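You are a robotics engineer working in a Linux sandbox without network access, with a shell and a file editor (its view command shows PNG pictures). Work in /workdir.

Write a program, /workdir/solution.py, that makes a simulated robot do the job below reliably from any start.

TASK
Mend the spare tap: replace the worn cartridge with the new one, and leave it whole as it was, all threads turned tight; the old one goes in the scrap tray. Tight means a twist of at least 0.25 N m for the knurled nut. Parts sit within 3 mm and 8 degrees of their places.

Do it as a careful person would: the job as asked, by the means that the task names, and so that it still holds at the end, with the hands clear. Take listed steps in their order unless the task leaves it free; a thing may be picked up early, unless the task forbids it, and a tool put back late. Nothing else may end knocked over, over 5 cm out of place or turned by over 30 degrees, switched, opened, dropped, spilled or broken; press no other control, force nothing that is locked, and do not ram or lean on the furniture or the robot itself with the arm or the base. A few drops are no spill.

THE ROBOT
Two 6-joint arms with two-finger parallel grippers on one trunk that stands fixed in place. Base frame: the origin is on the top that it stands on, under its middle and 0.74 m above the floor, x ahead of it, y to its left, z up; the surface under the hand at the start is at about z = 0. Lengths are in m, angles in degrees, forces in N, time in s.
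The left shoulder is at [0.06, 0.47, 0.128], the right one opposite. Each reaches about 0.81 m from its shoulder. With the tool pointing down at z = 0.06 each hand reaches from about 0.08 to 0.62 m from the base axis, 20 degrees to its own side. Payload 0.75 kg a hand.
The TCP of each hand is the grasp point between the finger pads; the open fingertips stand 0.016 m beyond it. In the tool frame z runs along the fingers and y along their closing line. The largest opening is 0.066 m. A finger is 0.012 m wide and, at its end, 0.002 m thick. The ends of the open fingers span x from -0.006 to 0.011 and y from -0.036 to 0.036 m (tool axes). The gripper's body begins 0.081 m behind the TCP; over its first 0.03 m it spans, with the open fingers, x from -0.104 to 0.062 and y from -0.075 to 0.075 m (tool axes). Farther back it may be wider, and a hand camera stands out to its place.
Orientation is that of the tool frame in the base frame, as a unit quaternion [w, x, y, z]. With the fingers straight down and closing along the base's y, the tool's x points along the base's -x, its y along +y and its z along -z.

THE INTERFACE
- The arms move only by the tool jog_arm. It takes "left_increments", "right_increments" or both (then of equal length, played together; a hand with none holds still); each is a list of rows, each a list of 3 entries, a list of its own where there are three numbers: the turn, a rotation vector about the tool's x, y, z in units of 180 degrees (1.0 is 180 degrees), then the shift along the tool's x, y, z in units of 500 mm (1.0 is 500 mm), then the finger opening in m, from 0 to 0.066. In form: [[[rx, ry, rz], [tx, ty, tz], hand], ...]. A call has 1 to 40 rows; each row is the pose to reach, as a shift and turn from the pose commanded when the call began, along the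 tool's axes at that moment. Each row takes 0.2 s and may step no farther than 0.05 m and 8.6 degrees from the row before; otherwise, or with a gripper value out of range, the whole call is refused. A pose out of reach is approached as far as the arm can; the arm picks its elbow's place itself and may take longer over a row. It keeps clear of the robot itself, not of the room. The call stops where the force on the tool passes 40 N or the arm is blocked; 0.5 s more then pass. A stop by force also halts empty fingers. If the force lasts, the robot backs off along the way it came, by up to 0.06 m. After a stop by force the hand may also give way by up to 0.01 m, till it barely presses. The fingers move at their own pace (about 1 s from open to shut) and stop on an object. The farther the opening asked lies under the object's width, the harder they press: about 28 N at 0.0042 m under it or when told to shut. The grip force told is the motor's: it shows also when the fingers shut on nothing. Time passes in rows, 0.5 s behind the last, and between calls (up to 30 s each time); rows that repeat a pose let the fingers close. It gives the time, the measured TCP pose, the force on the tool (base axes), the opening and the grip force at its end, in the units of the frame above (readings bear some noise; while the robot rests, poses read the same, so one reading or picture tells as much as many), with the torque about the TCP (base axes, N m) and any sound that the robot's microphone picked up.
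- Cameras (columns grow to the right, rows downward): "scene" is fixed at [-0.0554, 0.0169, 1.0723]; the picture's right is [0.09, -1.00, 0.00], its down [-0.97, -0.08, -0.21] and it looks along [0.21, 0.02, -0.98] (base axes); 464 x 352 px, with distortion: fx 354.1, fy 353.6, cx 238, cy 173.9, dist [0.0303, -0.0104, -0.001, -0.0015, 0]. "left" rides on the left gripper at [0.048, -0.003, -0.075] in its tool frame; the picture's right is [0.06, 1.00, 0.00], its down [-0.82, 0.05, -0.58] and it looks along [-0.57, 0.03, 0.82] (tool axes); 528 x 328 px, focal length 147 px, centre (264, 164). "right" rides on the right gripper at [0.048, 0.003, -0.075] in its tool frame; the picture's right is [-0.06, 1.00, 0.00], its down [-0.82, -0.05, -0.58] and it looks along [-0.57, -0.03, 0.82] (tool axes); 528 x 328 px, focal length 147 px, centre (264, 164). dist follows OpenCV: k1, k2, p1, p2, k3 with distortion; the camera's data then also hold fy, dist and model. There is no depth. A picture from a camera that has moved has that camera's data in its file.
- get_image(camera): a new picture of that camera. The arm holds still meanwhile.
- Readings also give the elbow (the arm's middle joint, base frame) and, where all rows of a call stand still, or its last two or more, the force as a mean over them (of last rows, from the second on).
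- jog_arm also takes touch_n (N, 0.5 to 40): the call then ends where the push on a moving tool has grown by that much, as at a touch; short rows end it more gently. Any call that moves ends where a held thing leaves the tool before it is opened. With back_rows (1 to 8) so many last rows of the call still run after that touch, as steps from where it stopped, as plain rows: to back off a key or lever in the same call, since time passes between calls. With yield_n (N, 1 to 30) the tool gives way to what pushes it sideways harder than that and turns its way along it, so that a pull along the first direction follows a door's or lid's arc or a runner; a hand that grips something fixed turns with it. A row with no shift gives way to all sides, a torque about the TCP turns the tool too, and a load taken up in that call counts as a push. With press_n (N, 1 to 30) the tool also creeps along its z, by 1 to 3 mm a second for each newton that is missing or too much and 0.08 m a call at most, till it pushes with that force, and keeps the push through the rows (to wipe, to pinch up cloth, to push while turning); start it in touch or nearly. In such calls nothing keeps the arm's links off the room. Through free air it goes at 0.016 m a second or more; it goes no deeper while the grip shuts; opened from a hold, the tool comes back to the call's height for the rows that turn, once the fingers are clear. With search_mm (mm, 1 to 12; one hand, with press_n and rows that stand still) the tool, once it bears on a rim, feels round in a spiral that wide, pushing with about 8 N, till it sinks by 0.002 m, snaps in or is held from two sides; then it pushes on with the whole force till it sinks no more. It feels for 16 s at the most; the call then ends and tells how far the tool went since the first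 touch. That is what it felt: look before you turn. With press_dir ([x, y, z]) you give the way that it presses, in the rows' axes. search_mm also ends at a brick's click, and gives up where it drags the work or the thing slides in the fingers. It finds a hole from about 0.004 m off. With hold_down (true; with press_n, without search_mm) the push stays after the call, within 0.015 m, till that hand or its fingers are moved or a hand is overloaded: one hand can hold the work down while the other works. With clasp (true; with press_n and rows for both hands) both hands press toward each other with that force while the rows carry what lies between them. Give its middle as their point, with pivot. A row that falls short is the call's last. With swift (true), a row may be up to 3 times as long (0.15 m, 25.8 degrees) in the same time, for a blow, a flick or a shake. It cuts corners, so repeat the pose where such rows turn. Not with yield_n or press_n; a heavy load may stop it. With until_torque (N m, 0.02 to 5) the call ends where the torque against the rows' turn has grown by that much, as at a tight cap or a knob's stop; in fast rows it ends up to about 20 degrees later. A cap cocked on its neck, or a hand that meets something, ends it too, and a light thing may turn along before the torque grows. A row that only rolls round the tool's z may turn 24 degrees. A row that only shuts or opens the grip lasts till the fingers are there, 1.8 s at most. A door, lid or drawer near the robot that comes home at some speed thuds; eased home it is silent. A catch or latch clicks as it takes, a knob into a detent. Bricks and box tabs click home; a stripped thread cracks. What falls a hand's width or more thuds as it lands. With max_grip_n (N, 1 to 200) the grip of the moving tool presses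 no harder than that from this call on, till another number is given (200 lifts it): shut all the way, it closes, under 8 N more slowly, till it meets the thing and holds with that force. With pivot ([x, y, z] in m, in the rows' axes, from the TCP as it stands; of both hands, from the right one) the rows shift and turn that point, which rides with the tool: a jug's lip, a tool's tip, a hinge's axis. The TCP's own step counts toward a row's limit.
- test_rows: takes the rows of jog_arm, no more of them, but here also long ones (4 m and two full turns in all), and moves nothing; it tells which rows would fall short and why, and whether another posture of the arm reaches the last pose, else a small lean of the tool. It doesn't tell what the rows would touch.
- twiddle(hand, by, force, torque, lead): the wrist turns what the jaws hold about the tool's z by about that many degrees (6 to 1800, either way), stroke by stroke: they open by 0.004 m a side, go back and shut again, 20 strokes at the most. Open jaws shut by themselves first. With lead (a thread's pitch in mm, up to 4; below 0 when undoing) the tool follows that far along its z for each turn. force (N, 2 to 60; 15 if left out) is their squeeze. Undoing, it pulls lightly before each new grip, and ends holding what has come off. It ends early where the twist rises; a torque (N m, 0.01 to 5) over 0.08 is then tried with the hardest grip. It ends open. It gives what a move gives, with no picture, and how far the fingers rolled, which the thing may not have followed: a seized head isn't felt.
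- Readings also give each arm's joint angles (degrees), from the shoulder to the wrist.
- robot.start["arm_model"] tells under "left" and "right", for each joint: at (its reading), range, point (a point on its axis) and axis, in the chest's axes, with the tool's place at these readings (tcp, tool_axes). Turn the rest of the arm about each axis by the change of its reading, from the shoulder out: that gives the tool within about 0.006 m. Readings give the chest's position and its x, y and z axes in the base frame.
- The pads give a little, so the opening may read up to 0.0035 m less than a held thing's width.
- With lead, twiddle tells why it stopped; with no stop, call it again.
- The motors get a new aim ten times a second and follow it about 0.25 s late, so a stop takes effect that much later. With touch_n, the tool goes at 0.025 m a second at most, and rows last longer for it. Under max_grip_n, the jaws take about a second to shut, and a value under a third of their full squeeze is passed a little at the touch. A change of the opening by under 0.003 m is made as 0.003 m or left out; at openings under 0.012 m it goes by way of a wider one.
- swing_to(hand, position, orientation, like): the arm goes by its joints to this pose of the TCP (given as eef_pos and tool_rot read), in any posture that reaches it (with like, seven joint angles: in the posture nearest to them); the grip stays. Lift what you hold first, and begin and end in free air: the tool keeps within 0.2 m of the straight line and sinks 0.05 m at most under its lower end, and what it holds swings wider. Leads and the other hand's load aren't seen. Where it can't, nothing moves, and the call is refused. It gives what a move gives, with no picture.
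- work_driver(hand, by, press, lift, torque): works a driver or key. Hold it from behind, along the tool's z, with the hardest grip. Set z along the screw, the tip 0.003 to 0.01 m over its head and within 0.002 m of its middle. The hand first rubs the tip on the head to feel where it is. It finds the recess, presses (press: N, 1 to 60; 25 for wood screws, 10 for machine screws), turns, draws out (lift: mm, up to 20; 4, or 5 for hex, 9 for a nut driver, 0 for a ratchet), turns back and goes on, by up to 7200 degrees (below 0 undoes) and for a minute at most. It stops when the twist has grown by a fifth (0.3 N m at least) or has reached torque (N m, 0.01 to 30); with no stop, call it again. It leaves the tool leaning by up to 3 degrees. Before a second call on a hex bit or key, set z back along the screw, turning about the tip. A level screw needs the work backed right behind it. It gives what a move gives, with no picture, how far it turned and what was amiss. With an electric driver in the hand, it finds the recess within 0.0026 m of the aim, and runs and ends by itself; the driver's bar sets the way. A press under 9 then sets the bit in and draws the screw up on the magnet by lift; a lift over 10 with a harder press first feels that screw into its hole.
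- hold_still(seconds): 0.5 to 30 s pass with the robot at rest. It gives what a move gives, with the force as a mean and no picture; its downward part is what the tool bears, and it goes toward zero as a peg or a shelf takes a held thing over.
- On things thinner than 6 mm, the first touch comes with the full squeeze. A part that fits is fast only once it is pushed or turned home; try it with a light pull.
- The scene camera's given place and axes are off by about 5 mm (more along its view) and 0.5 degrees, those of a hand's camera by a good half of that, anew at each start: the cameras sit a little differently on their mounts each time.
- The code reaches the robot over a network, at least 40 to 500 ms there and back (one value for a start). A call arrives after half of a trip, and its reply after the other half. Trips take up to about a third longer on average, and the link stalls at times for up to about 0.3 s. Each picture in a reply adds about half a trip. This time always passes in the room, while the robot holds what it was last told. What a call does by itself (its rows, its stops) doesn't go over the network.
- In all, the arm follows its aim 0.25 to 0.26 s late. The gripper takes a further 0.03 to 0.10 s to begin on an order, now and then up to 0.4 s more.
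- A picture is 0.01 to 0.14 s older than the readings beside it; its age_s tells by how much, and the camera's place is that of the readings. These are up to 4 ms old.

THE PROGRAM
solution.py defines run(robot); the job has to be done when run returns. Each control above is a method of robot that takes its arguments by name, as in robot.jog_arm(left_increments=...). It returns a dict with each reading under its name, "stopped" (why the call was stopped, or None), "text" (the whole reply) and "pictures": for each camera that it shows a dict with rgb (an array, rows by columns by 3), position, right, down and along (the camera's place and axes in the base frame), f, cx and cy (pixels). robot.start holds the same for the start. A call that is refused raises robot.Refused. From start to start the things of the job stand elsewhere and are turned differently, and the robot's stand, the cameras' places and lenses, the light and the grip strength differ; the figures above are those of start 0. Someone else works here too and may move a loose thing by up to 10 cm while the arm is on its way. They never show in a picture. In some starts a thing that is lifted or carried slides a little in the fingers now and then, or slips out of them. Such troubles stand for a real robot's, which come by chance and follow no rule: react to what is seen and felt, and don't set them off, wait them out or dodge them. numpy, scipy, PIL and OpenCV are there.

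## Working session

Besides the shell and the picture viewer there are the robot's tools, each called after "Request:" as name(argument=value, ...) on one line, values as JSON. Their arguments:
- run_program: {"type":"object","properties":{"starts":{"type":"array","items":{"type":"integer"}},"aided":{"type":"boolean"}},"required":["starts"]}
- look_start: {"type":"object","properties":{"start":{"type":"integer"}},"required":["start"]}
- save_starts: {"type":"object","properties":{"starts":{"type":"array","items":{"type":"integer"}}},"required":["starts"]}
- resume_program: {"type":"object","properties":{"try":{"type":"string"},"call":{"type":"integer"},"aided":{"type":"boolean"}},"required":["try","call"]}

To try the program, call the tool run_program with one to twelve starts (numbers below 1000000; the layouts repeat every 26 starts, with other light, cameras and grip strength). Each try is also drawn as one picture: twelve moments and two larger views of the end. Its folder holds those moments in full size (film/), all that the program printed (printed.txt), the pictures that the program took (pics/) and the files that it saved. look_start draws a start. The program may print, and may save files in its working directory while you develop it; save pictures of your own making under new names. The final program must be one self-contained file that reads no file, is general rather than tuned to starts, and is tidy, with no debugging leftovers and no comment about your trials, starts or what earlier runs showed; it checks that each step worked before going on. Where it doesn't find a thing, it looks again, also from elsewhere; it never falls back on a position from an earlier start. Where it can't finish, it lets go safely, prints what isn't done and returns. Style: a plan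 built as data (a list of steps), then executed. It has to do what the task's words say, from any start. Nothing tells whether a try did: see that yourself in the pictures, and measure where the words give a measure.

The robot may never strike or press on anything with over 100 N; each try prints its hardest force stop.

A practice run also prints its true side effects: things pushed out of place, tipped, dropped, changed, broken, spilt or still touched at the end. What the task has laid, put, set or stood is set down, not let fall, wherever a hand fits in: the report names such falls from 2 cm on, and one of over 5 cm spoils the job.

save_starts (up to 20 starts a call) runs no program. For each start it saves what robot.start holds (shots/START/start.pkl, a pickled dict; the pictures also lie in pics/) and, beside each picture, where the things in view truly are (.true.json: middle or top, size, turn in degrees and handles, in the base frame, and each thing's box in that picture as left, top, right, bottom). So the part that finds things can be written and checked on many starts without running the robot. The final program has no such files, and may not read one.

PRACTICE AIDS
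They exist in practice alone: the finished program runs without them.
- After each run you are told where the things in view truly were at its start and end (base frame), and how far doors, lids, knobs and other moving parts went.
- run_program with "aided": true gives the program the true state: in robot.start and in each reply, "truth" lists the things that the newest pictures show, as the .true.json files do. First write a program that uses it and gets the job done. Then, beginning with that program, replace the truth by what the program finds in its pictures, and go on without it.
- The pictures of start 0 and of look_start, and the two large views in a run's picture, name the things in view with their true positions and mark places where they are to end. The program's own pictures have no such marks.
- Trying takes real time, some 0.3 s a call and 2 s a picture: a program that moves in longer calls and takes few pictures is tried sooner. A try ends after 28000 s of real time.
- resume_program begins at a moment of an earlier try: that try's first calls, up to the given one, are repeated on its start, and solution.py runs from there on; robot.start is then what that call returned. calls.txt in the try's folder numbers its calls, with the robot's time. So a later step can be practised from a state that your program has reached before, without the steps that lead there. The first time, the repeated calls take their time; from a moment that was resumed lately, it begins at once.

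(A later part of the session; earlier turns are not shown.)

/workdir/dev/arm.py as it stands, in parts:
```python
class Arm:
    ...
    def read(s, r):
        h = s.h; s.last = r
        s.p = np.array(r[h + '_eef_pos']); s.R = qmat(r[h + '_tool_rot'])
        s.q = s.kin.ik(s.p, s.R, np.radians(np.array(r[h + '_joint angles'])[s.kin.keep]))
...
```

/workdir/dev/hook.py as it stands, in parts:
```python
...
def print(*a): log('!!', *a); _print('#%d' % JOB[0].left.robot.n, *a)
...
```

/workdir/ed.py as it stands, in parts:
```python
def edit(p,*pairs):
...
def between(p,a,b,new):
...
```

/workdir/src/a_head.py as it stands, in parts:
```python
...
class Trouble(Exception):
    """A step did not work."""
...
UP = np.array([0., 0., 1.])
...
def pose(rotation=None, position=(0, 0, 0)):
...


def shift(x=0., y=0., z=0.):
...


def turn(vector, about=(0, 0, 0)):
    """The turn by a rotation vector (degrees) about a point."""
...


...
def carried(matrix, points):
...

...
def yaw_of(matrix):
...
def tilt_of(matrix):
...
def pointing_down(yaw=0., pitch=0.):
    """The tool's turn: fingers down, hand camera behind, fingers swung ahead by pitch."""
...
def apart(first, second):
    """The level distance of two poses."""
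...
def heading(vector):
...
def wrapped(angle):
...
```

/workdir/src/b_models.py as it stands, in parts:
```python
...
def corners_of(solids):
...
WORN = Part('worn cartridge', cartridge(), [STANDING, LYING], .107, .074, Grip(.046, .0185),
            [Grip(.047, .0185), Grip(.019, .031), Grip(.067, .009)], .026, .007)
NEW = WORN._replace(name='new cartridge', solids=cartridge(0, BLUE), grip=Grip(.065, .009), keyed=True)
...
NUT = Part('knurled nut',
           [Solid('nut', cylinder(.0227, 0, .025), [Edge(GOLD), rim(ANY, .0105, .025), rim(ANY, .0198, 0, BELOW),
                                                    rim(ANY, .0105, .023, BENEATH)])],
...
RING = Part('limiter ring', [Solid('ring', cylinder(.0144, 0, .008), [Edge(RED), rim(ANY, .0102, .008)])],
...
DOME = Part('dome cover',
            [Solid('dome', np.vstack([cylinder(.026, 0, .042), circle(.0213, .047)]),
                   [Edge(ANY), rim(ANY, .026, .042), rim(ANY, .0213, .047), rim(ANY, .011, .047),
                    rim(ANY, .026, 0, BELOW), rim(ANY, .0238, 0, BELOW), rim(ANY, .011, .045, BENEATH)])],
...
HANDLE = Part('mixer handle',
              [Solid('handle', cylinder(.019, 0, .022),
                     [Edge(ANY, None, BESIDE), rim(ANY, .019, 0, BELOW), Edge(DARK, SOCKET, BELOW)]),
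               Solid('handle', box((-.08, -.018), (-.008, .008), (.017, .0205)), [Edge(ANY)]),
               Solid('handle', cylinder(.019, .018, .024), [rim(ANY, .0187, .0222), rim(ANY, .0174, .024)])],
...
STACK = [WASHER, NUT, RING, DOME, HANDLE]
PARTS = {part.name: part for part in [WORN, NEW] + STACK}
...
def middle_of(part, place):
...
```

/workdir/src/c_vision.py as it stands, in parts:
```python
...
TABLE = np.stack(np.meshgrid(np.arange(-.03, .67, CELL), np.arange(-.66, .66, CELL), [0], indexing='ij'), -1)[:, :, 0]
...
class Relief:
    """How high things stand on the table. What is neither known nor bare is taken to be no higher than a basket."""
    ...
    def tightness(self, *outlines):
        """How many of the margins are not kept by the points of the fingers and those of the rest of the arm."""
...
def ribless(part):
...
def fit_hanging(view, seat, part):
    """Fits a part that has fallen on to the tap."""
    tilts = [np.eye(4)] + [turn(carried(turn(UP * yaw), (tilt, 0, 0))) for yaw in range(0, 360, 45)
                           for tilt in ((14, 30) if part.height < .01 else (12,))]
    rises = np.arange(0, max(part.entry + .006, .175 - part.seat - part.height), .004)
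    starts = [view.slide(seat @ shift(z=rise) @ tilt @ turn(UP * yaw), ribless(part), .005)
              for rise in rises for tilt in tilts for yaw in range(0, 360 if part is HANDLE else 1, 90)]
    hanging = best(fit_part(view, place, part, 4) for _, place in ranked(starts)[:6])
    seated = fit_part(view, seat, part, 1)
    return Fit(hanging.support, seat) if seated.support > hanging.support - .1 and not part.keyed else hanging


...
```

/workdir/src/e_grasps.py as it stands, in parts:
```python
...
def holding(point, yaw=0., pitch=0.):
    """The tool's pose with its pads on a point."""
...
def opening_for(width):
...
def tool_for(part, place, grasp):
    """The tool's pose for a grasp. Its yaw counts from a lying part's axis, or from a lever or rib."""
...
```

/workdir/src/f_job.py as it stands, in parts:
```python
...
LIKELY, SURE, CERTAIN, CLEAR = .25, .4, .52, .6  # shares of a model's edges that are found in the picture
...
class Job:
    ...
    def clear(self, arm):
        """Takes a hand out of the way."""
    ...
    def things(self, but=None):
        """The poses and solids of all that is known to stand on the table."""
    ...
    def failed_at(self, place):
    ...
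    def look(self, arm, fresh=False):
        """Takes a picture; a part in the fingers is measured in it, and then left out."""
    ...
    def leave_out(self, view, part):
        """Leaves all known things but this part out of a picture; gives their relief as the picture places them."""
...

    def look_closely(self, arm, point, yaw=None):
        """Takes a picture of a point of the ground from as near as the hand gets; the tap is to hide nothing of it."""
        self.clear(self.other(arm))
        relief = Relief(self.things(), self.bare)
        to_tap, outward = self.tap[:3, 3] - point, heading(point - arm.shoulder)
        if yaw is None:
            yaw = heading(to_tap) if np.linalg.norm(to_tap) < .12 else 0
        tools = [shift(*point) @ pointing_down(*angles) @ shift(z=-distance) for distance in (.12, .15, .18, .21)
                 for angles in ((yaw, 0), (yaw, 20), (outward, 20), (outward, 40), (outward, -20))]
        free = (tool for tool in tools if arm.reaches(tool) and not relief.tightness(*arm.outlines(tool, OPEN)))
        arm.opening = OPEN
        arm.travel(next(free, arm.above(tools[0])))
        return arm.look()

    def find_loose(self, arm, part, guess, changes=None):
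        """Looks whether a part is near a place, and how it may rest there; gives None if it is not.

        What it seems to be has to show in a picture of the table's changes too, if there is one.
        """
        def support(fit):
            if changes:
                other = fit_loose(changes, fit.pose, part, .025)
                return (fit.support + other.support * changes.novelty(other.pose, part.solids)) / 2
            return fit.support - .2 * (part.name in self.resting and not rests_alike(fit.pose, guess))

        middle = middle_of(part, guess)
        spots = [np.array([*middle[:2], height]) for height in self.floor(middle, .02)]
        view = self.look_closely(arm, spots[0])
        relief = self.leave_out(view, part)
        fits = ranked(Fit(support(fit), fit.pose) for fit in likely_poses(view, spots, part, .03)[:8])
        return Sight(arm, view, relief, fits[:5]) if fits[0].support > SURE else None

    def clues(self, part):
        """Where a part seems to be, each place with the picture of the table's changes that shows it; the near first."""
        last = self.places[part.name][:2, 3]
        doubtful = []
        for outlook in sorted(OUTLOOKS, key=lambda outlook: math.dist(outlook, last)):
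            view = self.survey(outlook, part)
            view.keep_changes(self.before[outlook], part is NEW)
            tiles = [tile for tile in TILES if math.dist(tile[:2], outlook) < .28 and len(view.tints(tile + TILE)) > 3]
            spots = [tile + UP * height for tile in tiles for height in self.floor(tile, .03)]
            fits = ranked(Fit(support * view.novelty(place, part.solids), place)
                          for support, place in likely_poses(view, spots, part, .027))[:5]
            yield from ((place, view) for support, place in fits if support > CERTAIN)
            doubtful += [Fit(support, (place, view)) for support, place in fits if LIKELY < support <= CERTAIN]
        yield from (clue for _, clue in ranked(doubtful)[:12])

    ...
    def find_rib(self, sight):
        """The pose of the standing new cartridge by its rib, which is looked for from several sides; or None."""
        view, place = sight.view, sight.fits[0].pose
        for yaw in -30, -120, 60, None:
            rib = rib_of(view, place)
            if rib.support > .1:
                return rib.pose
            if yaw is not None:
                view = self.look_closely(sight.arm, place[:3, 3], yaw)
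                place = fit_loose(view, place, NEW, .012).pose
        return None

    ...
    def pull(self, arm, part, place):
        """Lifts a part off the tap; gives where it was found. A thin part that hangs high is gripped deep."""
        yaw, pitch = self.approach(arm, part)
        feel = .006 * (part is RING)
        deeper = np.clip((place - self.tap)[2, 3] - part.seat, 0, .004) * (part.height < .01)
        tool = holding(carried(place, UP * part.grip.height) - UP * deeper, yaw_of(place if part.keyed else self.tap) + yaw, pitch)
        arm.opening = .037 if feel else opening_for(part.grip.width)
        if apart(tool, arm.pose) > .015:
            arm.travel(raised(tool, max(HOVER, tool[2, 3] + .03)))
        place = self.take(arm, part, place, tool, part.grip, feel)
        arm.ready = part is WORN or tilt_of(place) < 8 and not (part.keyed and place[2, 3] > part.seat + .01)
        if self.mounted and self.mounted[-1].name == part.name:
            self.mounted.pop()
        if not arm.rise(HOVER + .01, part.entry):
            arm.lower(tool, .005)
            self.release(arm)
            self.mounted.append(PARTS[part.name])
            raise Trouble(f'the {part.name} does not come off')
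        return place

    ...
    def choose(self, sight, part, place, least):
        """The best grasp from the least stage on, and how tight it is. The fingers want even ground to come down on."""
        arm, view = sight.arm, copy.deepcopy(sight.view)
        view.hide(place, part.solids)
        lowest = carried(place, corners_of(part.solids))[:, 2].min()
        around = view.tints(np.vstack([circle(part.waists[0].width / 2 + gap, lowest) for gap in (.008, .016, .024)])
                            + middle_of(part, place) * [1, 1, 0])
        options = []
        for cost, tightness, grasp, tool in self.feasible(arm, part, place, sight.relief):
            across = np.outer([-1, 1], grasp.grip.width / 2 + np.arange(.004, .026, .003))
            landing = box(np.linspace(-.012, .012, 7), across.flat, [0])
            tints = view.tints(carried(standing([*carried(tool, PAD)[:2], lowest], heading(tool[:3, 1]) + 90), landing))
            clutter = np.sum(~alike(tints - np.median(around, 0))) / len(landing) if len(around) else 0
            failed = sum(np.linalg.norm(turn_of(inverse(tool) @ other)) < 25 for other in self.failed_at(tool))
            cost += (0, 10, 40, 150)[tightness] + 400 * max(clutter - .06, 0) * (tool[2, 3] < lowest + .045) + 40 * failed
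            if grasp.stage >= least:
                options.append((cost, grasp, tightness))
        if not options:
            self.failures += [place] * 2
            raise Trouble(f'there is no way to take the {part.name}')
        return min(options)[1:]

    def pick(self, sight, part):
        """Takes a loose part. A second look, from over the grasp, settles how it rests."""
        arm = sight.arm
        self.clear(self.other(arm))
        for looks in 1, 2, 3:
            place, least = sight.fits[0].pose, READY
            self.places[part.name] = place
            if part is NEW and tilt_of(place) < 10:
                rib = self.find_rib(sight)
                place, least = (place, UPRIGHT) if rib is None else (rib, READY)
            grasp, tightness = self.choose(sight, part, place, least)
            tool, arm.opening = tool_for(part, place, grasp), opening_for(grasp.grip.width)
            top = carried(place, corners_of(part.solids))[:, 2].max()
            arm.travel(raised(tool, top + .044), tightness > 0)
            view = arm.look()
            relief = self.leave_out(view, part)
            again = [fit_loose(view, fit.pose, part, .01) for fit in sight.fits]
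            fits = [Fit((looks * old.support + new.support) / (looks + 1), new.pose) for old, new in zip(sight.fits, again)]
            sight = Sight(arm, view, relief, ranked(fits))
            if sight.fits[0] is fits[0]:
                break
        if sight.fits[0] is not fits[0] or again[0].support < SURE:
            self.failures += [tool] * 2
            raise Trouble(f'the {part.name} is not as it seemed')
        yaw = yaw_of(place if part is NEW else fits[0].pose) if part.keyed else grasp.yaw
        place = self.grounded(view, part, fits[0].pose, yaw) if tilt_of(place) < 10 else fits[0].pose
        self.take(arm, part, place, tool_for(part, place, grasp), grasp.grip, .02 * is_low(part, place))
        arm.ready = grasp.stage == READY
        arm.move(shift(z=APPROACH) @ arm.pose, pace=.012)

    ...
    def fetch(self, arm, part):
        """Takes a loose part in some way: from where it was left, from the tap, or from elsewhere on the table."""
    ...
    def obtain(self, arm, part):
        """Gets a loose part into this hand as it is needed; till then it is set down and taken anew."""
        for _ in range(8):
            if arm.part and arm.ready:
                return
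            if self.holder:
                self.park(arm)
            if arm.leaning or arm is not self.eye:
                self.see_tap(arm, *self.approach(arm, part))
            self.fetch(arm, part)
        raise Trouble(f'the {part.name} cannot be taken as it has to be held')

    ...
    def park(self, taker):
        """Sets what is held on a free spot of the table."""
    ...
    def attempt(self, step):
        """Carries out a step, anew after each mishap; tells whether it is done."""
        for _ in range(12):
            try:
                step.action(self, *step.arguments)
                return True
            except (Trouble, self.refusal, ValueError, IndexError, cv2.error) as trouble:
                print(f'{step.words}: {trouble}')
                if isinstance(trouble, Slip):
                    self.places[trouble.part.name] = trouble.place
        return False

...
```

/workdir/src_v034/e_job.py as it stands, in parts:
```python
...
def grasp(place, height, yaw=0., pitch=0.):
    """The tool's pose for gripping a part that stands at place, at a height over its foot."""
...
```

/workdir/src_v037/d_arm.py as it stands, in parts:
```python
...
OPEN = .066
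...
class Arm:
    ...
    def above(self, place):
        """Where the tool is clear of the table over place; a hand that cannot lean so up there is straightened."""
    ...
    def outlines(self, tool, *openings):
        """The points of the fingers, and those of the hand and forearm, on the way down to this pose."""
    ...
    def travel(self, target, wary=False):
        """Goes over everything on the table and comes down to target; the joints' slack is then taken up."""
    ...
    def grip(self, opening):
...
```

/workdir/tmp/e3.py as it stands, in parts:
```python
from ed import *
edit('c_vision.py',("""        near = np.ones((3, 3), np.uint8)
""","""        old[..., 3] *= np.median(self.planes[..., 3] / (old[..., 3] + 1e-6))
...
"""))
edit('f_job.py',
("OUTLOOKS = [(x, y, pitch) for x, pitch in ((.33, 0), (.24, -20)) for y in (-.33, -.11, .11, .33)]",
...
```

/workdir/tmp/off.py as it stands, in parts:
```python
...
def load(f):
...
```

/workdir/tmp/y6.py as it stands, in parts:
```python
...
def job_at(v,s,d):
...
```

View /workdir/tmp/a.png

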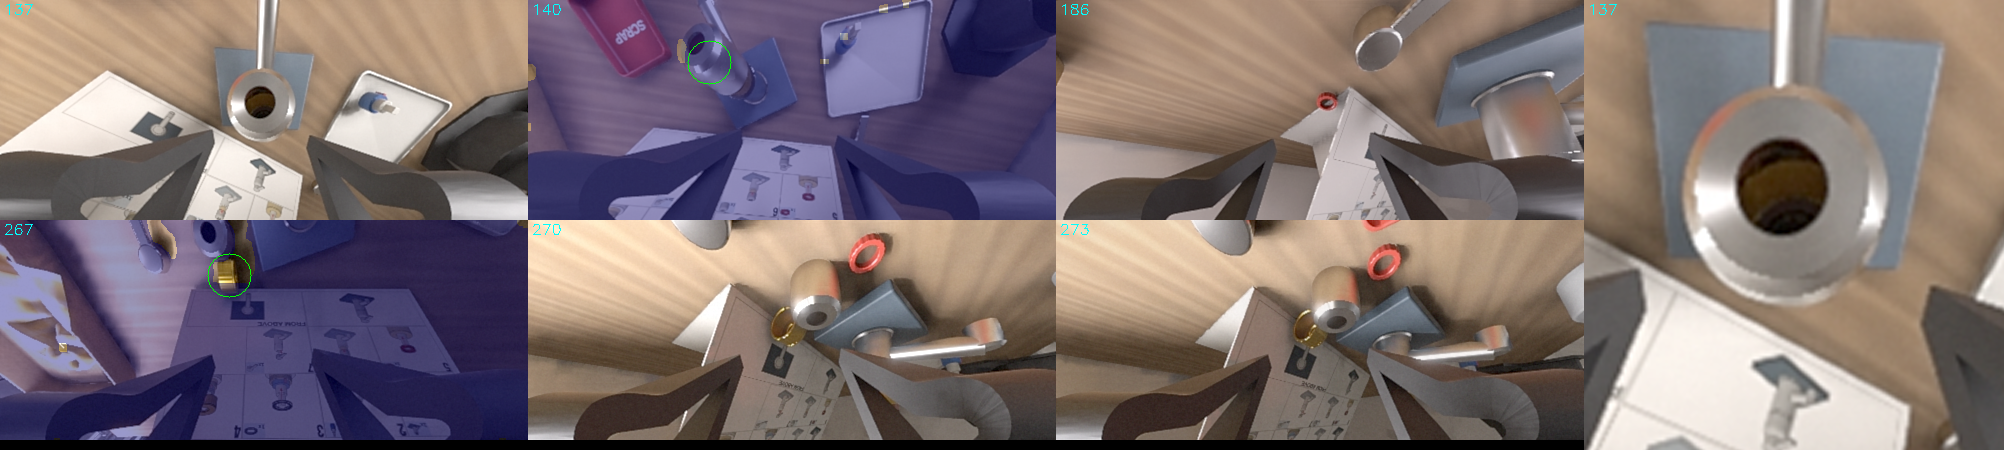

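```bash
cd /workdir; export OMP_NUM_THREADS=1 OPENBLAS_NUM_THREADS=1; cat > tmp/e1.py <<'E'
from ed import *
edit('c_vision.py',('''    tilts = [np.eye(4)] + [turn(carried(turn(UP * yaw), (tilt, 0, 0))) for yaw in range(0, 360, 45)
                           for tilt in ((14, 30) if part.height < .01 else (12,))]
''','''    tilts = [np.eye(4)] + [turn(carried(turn(UP * yaw), (tilt, 0, 0))) for yaw in range(0, 360, 45) for tilt in (13, 27)]
'''),("ribless(part), .005)\n              for rise","ribless(part), .007)\n              for rise"))
between('f_job.py','    def look_closely(','    def find_loose(','''    def look_closely(self, arm, part, point, yaw=None):
        """Takes a picture of a point of the ground from as near as the hand gets with nothing in the way."""
        def hindrance(tool):
            sight = np.linspace(point + UP * .012, (tool @ arm.mount)[:3, 3], 40)
            return relief.tightness(*arm.outlines(tool, OPEN)), relief.tightness(sight) > 2

        self.clear(self.other(arm))
        relief = Relief(self.things(part), self.bare)
        to_tap, outward = self.tap[:3, 3] - point, heading(point - arm.shoulder)
        if yaw is None:
            yaw = heading(to_tap) if np.linalg.norm(to_tap) < .12 else 0
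        tools = [shift(*point) @ pointing_down(*angles) @ shift(z=-distance) for distance in (.12, .15, .18, .21)
                 for angles in ((yaw, 0), (yaw, 20), (outward, 20), (outward, 40), (outward, -20))]
        arm.opening = OPEN
        arm.travel(min([*filter(arm.reaches, tools), arm.above(tools[0])], key=hindrance))
        return arm.look()

''')
edit('f_job.py',("self.look_closely(arm, spots[0])","self.look_closely(arm, part, spots[0])"),("self.look_closely(sight.arm, place[:3, 3], yaw)","self.look_closely(sight.arm, NEW, place[:3, 3], yaw)"),
('''        tool = holding(carried(place, UP * part.grip.height) - UP * deeper, yaw_of(place if part.keyed else self.tap) + yaw, pitch)
        arm.opening = .037 if feel else opening_for(part.grip.width)
        if apart(tool, arm.pose) > .015:
''','''        yaw += yaw_of(place if part.keyed else self.tap)
        askew = tilt_of(place) > 15 and not part.keyed and part is not WORN
        if askew:  # the fingers close along the line that it has tipped about
            yaw += (heading(place[:3, 2]) - yaw + 90) % 180 - 90
        tool = holding(carried(place, UP * part.grip.height) - UP * deeper, yaw, pitch)
        arm.opening = .037 if feel and not askew else opening_for(part.grip.width)
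        if askew or part is HANDLE and abs(wrapped(yaw - yaw_of(self.tap))) > 10 or apart(tool, arm.pose) > .015:
'''),
('''        if not options:
            self.failures += [place] * 2
            raise Trouble(f'there is no way to take the {part.name}')
        return min(options)[1:]
''','''        return min(options)[1:] if options else (None, len(Relief.MARGINS))

    def make_room(self, arm, part, place):
        """Moves aside a parked part that hems in the part at place."""
        middle = middle_of(part, place) * [1, 1, 0]
        gaps = [(np.linalg.norm((carried(self.places[other.name], corners_of(other.solids)) - middle)[:, :2], axis=1).min(), other.name)
                for other in STACK if other.name in self.resting - {part.name}]
        if gaps and min(gaps)[0] < part.waists[0].width / 2 + .03:
            self.fetch(arm, PARTS[min(gaps)[1]])
            self.bare &= np.linalg.norm(TABLE - middle, axis=-1) > .08
            self.park(arm)
            raise Trouble(f'the {part.name} was hemmed in')
'''),
('''            tool, arm.opening = tool_for(part, place, grasp), opening_for(grasp.grip.width)
''','''            if part.name not in self.resting and (tightness > 1 or sight.fits[0].support < CLEAR or self.failed_at(place)):
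                self.make_room(arm, part, place)
            if not grasp:
                self.failures += [place] * 2
                raise Trouble(f'there is no way to take the {part.name}')
            tool, arm.opening = tool_for(part, place, grasp), opening_for(grasp.grip.width)
'''),
('''        last = self.places[part.name]
        if part.name in self.resting and''','''        if self.holder:
            self.park(arm)
        last = self.places[part.name]
        if part.name in self.resting and'''),
("            if arm.part and arm.ready:\n","            if arm.part and arm.part.name == part.name and arm.ready:\n"),
("for _ in range(12):\n            try","for _ in range(16):\n            try"))
E
python3 -c "exec(open('tmp/e1.py').read())"; cat > tmp/z7.py <<'E'
__name__='lib'; exec(open('/workdir/tmp/y6.py').read())
d='/workdir/runs/038_start120/'
for n in 137,196:
    v=load(d+'v%03d.pkl'%n); tap=v.d['state']['tap']; t0=time.time(); f=fit_hanging(v,tap@shift(z=DOME.seat),DOME)
    print('%.2f'%f.support,middle_of(DOME,f.pose)*1000,tilt_of(f.pose),heading(f.pose[:3,2]),tap[:3,3]*1000,time.time()-t0)
# leave_out on the last pictures of every try
for d in sorted(glob.glob('/workdir/runs/038_*/')):
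    t0=time.time()
    for f in sorted(glob.glob(d+'v*.pkl'))[-3:]:
        v=load(f); job=job_at(v,int(d.split('start')[1][:-1]),d); job.leave_out(v,HANDLE)
    print('%.1f'%(time.time()-t0),end=' ')
# close looks
class Stop(Exception): pass
for d,n,part,p in (('038_start126',267,NUT,(.315,-.157,.002)),('037_start105',418,WORN,(.346,-.204,.002)),('038_start118',183,RING,(.389,-.19,.002)),('037_start112',368,WORN,(.057,-.059,.002))):
    d='/workdir/runs/'+d+'/'; v=load(d+'v%03d.pkl'%n); job=job_at(v,int(d.split('start')[1][:-1]),d); job.clear=lambda a:None
    def tr(t): print(t[:3,3]*1000,'pitch',tilt_of(t@turn((180,0,0))),'yaw',heading(t[:3,1])-90); raise Stop
    job.right.travel=tr
    try: job.look_closely(job.right,part,np.array(p))
    except Stop: pass
E
python3 tmp/z7.py; (python3 tmp/h2.py 0 & python3 tmp/h2.py 1; wait); python3 tmp/h3.py | cut -c1-150
```

```text
0.87 [ 234.82    9.66  161.08] 29.635005181834007 -142.53653829840542 [243.84  16.97  -1.14] 0.8052420616149902
0.85 [ 235.01    9.64  161.27] 29.99363595791326 -143.20524757659467 [243.84  16.97  -1.14] 0.6749017238616943
0.3 0.3 0.5 0.3 0.3 0.3 0.5 0.6 0.5 0.5 0.7 0.4 [ 315.00 -157.00  122.00] pitch 9.923125453217428e-15 yaw 0.0
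[ 346.00 -204.00  122.00] pitch 9.923125453217428e-15 yaw 0.0
[ 347.96 -190.00  114.76] pitch 20.00000000000001 yaw 0.0
[  57.56 -136.13   93.93] pitch 40.00000000000001 yaw -269.5819934607881
('dome cover', 0) 50 med 0.45 0.50 t69:620 z-6 t13 | 0.50 t72:102 z-2 t19 | 0.53 100:608 z-2 t17 | 0.53 t73:107 z-4 t14 
('dome cover', 1) 51 med 0.83 0.61 114:130 z0 t0 | 0.68 t66:59 z0 t1 | 0.70 101:190 z0 t0 | 0.72 t70:655 z0 t0 maxz 3 maxt 7
('knurled nut', 0) 49 med 0.34 0.41 113:751 z16 t2 | 0.41 t67:241 z0 t9 | 0.42 102:459 z0 t0 | 0.42 t65:237 z4 t5 
('knurled nut', 1) 76 med 0.76 0.66 t65:524 z0 t0 | 0.66 t68:194 z0 t0 | 0.66 t74:500 z0 t0 | 0.67 101:341 z0 t0 maxz 4 maxt 23
('limiter ring', 0) 76 med 0.49 0.55 t97:153 z0 t0 | 0.56 102:193 z0 t0 | 0.57 112:202 z-1 t13 | 0.60 t75:155 z-1 t13 
('limiter ring', 1) 50 med 0.86 0.74 t76:109 z10 t11 | 0.76 t71:591 z0 t0 | 0.78 100:110 z0 t0 | 0.79 108:155 z0 t0 maxz 11 maxt 13
('mixer handle', 0) 51 med 0.62 0.66 t72:645 z0 t32 | 0.66 t97:999 z-2 t37 | 0.68 t98:59 z-1 t34 | 0.70 105:137 z0 t33 
('mixer handle', 1) 49 med 0.73 0.57 114:69 z0 t16 | 0.60 t68:845 z11 t35 | 0.61 101:22 z-1 t18 | 0.65 t65:752 z0 t13 maxz 11 maxt 35
('new cartridge', 0) 29 med 0.47 0.54 t70:337 z0 t27 | 0.55 t73:353 z17 t16 | 0.57 114:578 z15 t23 | 0.58 t98:347 z1 t30 
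('new cartridge', 1) 26 med 0.69 0.44 t71:400 z26 t31 | 0.57 104:391 z4 t15 | 0.57 t67:389 z12 t26 | 0.63 t98:488 z14 t30 maxz 26 maxt 32
('thrust washer', 0) 19 med 0.58 0.65 104:396 z6 t16 | 0.71 102:409 z4 t14 | 0.72 115:473 z0 t14 | 0.73 107:562 z0 t0 
('thrust washer', 1) 49 med 0.66 0.58 114:440 z0 t0 | 0.58 t76:444 z0 t0 | 0.59 106:508 z0 t0 | 0.60 t65:237 z0 t0 maxz 16 maxt 27
('worn cartridge', 0) 29 med 0.64 0.68 t99:339 z30 t13 | 0.69 t69:369 z24 t24 | 0.71 114:578 z25 t28 | 0.71 t74:339 z27 t23 
('worn cartridge', 1) 28 med 0.75 0.64 t70:282 z0 t0 | 0.66 106:562 z0 t0 | 0.67 114:522 z0 t0 | 0.71 101:446 z0 t1 maxz 0 maxt 1
```

```bash
cd /workdir; wc -l src/*.py; cat build.sh; cat ed.py; ls tmp | head -100; ls dev
```

```text
  108 src/a_head.py
  158 src/b_models.py
  390 src/c_vision.py
  229 src/d_arm.py
   92 src/e_grasps.py
  756 src/f_job.py
 1733 total
#!/bin/bash
# build.sh [state file] [until] [extra file] [first step for a v file]
cd /workdir
cat src/*.py dev/hook.py > solution.py
if [ -n "$1" ] && [ "$1" != - ]; then python3 -c "
import sys,zlib,base64,pickle
d=pickle.load(open('$1','rb'))
if isinstance(d,dict): d=(int('$1'.split('/v')[-1][:-4]),${4:-99},d['state'])
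import os
b=os.path.dirname('$1')+'/before.pkl'
if os.path.exists(b): d[2]['refs']=pickle.load(open(b,'rb'))
print('RESUME = %r' % base64.b64encode(zlib.compress(pickle.dumps(d))).decode()); print('call', d[0], file=sys.stderr)" >> solution.py; fi
[ -n "$2" ] && echo "UNTIL = $2" >> solution.py
[ -n "$3" ] && [ "$3" != - ] && cat $3 >> solution.py
python3 -m py_compile solution.py
def edit(p,*pairs):
    p='/workdir/src/'+p if '/' not in p else p
    s=open(p).read()
    for a,b in pairs:
        assert s.count(a)==1,(s.count(a),a)
        s=s.replace(a,b)
    open(p,'w').write(s)
def between(p,a,b,new):
    p='/workdir/src/'+p
    s=open(p).read(); assert s.count(a)==1,(s.count(a),a); i=s.index(a); j=s.index(b,i+1) if b else len(s)
    open(p,'w').write(s[:i]+new+s[j:])
D.pkl
E_dome.pkl
E_handle.pkl
E_new.pkl
E_nut.pkl
E_worn.pkl
F_dome.pkl
F_handle.pkl
F_new.pkl
F_nut.pkl
F_ring.pkl
F_washer.pkl
F_worn.pkl
M_dome.pkl
M_handle.pkl
M_nut.pkl
S_dome.pkl
S_new.pkl
S_nut.pkl
S_ring.pkl
S_washer.pkl
S_worn.pkl
__pycache__
a.png
aims.pkl
all.py
b.png
c1.py
c2.py
c3.py
data.py
dims.py
e1.py
e2.py
e3.py
e_job_old.py
el.py
f1.py
g1.py
h1.py
h2.py
h2_0.pkl
h2_1.pkl
h3.py
hands.png
hover.pkl
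j1.py
j2.py
jb.py
k1.py
k2.py
k3.py
k4.py
k5.py
lay.py
m1.py
m2.py
m3.py
moves.py
n1.py
n2.py
n3.py
n4.py
n5.py
n6.py
o1.py
o2.py
off.py
p1.py
p2.py
p3.py
p4.py
p5.py
p6.py
p7.py
q1.py
q2.py
q3.py
q4.py
q5.py
r1.py
r2.py
r3.py
r4.py
r5.py
r6.py
r7.py
s2.py
s3.py
s4.py
s5.py
scenes0.png
scenes1.png
scenes2.png
surv.pkl
t1.py
t2.py
u0.py
u1.py
u2.py
arm.py
e1.py
e10.py
e11.py
e12.py
e13.py
e2.py
e3.py
e4.py
e5.py
e6.py
e7.py
e8.py
e9.py
fit0.py
hook.py
kin.py
lib0.py
model0.py
s1.py
s2.py
viz.py
x1.py
x_drop.py
x_drop2.py
x_low.py
```

```bash
cd /workdir; cat src/a_head.py src/b_models.py
```

```text
"""Mends the spare tap: takes it apart, scraps the worn cartridge, fits the new one, rebuilds it.

Lengths are in m and angles in degrees. Poses are 4 x 4 matrices in the base frame. Each thing
is located by fitting a model of its edges to a picture from the hand that works on it.
"""
import copy
import math
from collections import namedtuple
from itertools import combinations, islice, product

import cv2
import numpy as np
from scipy.spatial.transform import Rotation


class Trouble(Exception):
    """A step did not work."""


class Slip(Trouble):
    """A part has left the fingers, at about this place."""

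    def __init__(self, part, place):
        super().__init__(f'the {part.name} has left the fingers')
        self.part, self.place = part, place


# ---------------------------------------------------------------- poses

UP = np.array([0., 0., 1.])


def unit(vector):
    return vector / max(np.linalg.norm(vector), 1e-9)


def pose(rotation=None, position=(0, 0, 0)):
    matrix = np.eye(4)
    matrix[:3, :3] = np.eye(3) if rotation is None else rotation
    matrix[:3, 3] = position
    return matrix


def shift(x=0., y=0., z=0.):
    return pose(None, (x, y, z))


def turn(vector, about=(0, 0, 0)):
    """The turn by a rotation vector (degrees) about a point."""
    rotation = Rotation.from_rotvec(np.radians(vector)).as_matrix()
    return pose(rotation, np.asarray(about) - rotation @ about)


def inverse(matrix):
    return pose(matrix[:3, :3].T, -matrix[:3, :3].T @ matrix[:3, 3])


def carried(matrix, points):
    return np.asarray(points) @ matrix[:3, :3].T + matrix[:3, 3]


def turn_of(matrix):
    return np.degrees(Rotation.from_matrix(matrix[:3, :3]).as_rotvec())


def between(first, last, share):
    way, roll = (last - first)[:3, 3], turn_of(last @ inverse(first))
    return shift(*way * share) @ turn(roll * share, first[:3, 3]) @ first


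def yaw_of(matrix):
    return math.degrees(math.atan2(matrix[1, 0] - matrix[0, 1], matrix[0, 0] + matrix[1, 1]))


def tilt_of(matrix):
    return math.degrees(math.atan2(math.hypot(*matrix[:2, 2]), matrix[2, 2]))


def lean_of(matrix):
    """The rotation vector that would stand a pose upright."""
    return unit(np.cross(matrix[:3, 2], UP)) * tilt_of(matrix)


def standing(position, yaw=0.):
    return shift(*position) @ turn(UP * yaw)


def raised(place, height):
    return shift(z=height - place[2, 3]) @ place


def pointing_down(yaw=0., pitch=0.):
    """The tool's turn: fingers down, hand camera behind, fingers swung ahead by pitch."""
    return turn(UP * yaw) @ turn([0, 180 - pitch, 0])


def apart(first, second):
    """The level distance of two poses."""
    return np.linalg.norm((first - second)[:2, 3])


def heading(vector):
    return math.degrees(math.atan2(vector[1], vector[0]))


def wrapped(angle):
    return (angle + 180) % 360 - 180

# ---------------------------------------------------------------- models
# A thing's frame lies under its axis, at its foot; spout, lever and rib point along -x.
# A contrast weighs the picture's planes, inside less outside; its last entry tells if the sign counts.
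# An edge without a line is its solid's outline. Its sight bounds the sine of the elevation it is seen from.

ANY, BLUE, GREY, PAPER = (3, 3, 3, 5, 0), (5, 0, 0, 0, 1), (3, 0, 0, -4, 1), (4, 0, 0, 2, 1)
RED, GOLD, DARK = (0, 5, -3, 0, 1), (0, 0, 5, 0, 1), (0, 0, 0, -5, 1)
ABOVE, BELOW, BENEATH, BESIDE = (.15, 1), (-1, -.15), (-1, -.9), (-.6, .6)

Edge = namedtuple('Edge', 'contrast line sight', defaults=(None, (-1, 1)))
Solid = namedtuple('Solid', 'name corners edges', defaults=((),))
Grip = namedtuple('Grip', 'height width')
Part = namedtuple('Part', 'name solids rests seat height grip waists entry slack keyed', defaults=(False,))


def circle(radius, height):
    angles = np.linspace(0, 2 * np.pi, 49)
    return np.column_stack([radius * np.cos(angles), radius * np.sin(angles), np.full(49, height)])


def rim(contrast, radius, height, sight=ABOVE):
    return Edge(contrast, circle(radius, height), sight)


def cylinder(radius, foot, top):
    return np.vstack([circle(radius, foot), circle(radius, top)])


def box(xs, ys, zs):
    return np.array([[x, y, z] for x in xs for y in ys for z in zs], float)


def corners_of(solids):
    return np.vstack([solid.corners for solid in solids])


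def placed(place, solids):
    return [Solid(name, carried(place, corners),
                  [edge if edge.line is None else edge._replace(line=carried(place, edge.line)) for edge in edges])
            for name, corners, edges in solids]


def only(solids, *names):
    """The solids of other names keep no edges: they merely hide what lies behind them."""
    return [solid if solid.name in names else Solid(solid.name, solid.corners) for solid in solids]


PAD = np.array([.0025, 0, .009])  # the point of the tool that is to lie on a gripped part's axis
TIPS = .017


def fingers(opening):
    """The two fingers, in the tool frame."""
    edge = np.array([[.015, .0177, -.02], [.0076, .0021, .016], [.0076, .0003, .016],
                     [-.002, .0003, .016], [-.0162, .004, -.025]]) + [0, opening / 2, 0]
    root = box((-.023, .02), (opening / 2 + .008, opening / 2 + .03), (-.045,))
    return [Solid('finger', np.vstack([edge, root]) * [1, side, 1], [Edge(GREY, edge * [1, side, 1])])
            for side in (-1, 1)]


def blades(opening):
    """Points that outline the fingers, in the tool frame."""
    levels = (.016, .004, .002), (-.002, .009, .01), (-.02, .016, .018), (-.045, .021, .03)
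    return np.vstack([box(np.linspace(-half, half, 3) + .002, np.outer([-1, 1], np.add(opening / 2, [0, flare])).flat, [z])
                      for z, half, flare in levels])


# Points that outline the gripper's rail, its camera and bracket, and the wrist.
HAND = np.vstack([box(np.linspace(-.04, .045, 7), np.linspace(-.075, .075, 11), (-.08, -.11)),
                  box(np.linspace(-.104, .064, 12), np.linspace(-.03, .03, 5), (-.08, -.11)),
                  cylinder(.05, -.15, -.19)[::2]])


def cartridge(foot=0., tint=ANY):
    """As much of a cartridge as stands above foot."""
    pieces = [(.034, 'cartridge', cylinder(.015, foot, .034), tint),
              (.034, 'rib', box((-.017, -.015), (-.002, .002), (max(foot, .012), .034)), RED),
              (.054, 'cartridge', cylinder(.0095, max(foot, .034), .054), ANY),
              (.074, 'cartridge', box((-.0047, .0047), (-.0047, .0047), (max(foot, .054), .074)), ANY)]
    return [Solid(name, corners, [Edge(contrast)]) for top, name, corners, contrast in pieces if top > foot]


STANDING, LYING, PROPPED, INVERTED = (turn((0, tilt, 0)) for tilt in (0, 90, 135, 180))
SIDEWAYS = [turn((0, -8, 0)) @ turn((tilt, 0, 0)) for tilt in (90, -90)]
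SOCKET = box((-.0047, .0047), (-.0047, .0047), [0])[[0, 1, 3, 2, 0]]

# rests: how it can lie on the table; seat: the height of its foot on the tap; grip: the height over its foot at which
# the fingers take it for the tap, and its width there; waists: the same for standing it up again, the best first;
# entry: how far over its seat it meets the narrowest fit; slack: how far over it it counts as home.
WORN = Part('worn cartridge', cartridge(), [STANDING, LYING], .107, .074, Grip(.046, .0185),
            [Grip(.047, .0185), Grip(.019, .031), Grip(.067, .009)], .026, .007)
NEW = WORN._replace(name='new cartridge', solids=cartridge(0, BLUE), grip=Grip(.065, .009), keyed=True)
WASHER = Part('thrust washer', [Solid('washer', cylinder(.0165, 0, .004), [Edge(ANY), rim(ANY, .0105, .004)])],
              [STANDING, LYING], .141, .004, Grip(.0035, .033), [Grip(.002, .033)], .02, .005)
NUT = Part('knurled nut',
           [Solid('nut', cylinder(.0227, 0, .025), [Edge(GOLD), rim(ANY, .0105, .025), rim(ANY, .0198, 0, BELOW),
                                                    rim(ANY, .0105, .023, BENEATH)])],
           [STANDING, LYING, INVERTED], .123, .025, Grip(.01, .047), [Grip(.0125, .047)], .022, .003)
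LOOSE_NUT = NUT._replace(seat=.1285, entry=.0165)
RING = Part('limiter ring', [Solid('ring', cylinder(.0144, 0, .008), [Edge(RED), rim(ANY, .0102, .008)])],
            [STANDING, LYING], .148, .008, Grip(.008, .028), [Grip(.004, .028)], .013, .004)
DOME = Part('dome cover',
            [Solid('dome', np.vstack([cylinder(.026, 0, .042), circle(.0213, .047)]),
                   [Edge(ANY), rim(ANY, .026, .042), rim(ANY, .0213, .047), rim(ANY, .011, .047),
                    rim(ANY, .026, 0, BELOW), rim(ANY, .0238, 0, BELOW), rim(ANY, .011, .045, BENEATH)])],
            [STANDING, LYING, PROPPED, INVERTED], .115, .047, Grip(.021, .053), [Grip(.023, .053)], .033, .006)
HANDLE = Part('mixer handle',
              [Solid('handle', cylinder(.019, 0, .022),
                     [Edge(ANY, None, BESIDE), rim(ANY, .019, 0, BELOW), Edge(DARK, SOCKET, BELOW)]),
               Solid('handle', box((-.08, -.018), (-.008, .008), (.017, .0205)), [Edge(ANY)]),
               Solid('handle', cylinder(.019, .018, .024), [rim(ANY, .0187, .0222), rim(ANY, .0174, .024)])],
              [STANDING, INVERTED, *SIDEWAYS], .166, .024, Grip(.0095, .038), [Grip(.006, .038)], .0155, .003, True)
STACK = [WASHER, NUT, RING, DOME, HANDLE]
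PARTS = {part.name: part for part in [WORN, NEW] + STACK}
DROOP = turn([0, -3, 0])
PITCH = .0015

BODY = [Solid('plate', box((-.06, .06), (-.075, .075), (0, .0195)), [Edge(BLUE)]),
        Solid('body', cylinder(.0312, .0195, .024), [Edge(ANY)]),
        Solid('spout', box((-.119, -.02), (-.013, .013), (.06, .09))),
        Solid('body', cylinder(.026, .09, .115), [rim(ANY, .026, .115)])]
PLATE_EDGES = [Solid('edge', np.array(ends)) for ends in combinations(BODY[0].corners, 2) if np.sum(ends[0] != ends[1]) == 1]
NECK = Solid('body', cylinder(.0195, .115, .133), [Edge(GOLD), rim(ANY, .0163, .133)])

# The leaflet's frame lies in the middle of its foot line; its sloping card is made up of strips.
LEAFLET = [Solid('leaflet', carried(turn((0, -55, 0)), box((x, x + .018), (-.21, .21), [0]))) for x in np.arange(0, .32, .018)]
CARD = np.array([[.09, -.21, .13], [0, -.21, .003], [0, .21, .003], [.09, .21, .13]])
LEAFLET[-1] = LEAFLET[-1]._replace(edges=[Edge(PAPER, CARD)])
TRUNK = [Solid('trunk', cylinder(.045, 0, .07)), Solid('trunk', cylinder(.025, .07, .3))]


def middle_of(part, place):
    return carried(place, UP * part.height / 2)


def laid(part, turned, spot):
    """The part turned so, with its middle over a spot and its lowest point as high as that spot."""
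    x, y, _ = middle_of(part, turned)
    return shift(*spot - np.array([x, y, carried(turned, corners_of(part.solids))[:, 2].min()])) @ turned


def tap_model(mounted):
    """What shows of the tap with these parts on it, from the bottom up."""
    def seated(part, solids=None):
        return placed(shift(z=part.seat), solids or part.solids)

    if not mounted:
        return BODY + [NECK]
    if DOME in mounted:
        top = seated(HANDLE, placed(DROOP, HANDLE.solids)) if HANDLE in mounted else seated(NEW, cartridge(.054))
        return BODY[:3] + seated(DOME) + top
    solids = BODY + (seated(mounted[2]) if mounted[2:] else
                     [NECK._replace(edges=NECK.edges[:1])] + seated(NEW, cartridge(.026)[:2]))
    top = mounted[-1]
    if top in (WASHER, RING):
        solids = solids + seated(top)
    return solids + seated(NEW, cartridge(top.seat + top.height - NEW.seat if mounted[1:] else .034))
```

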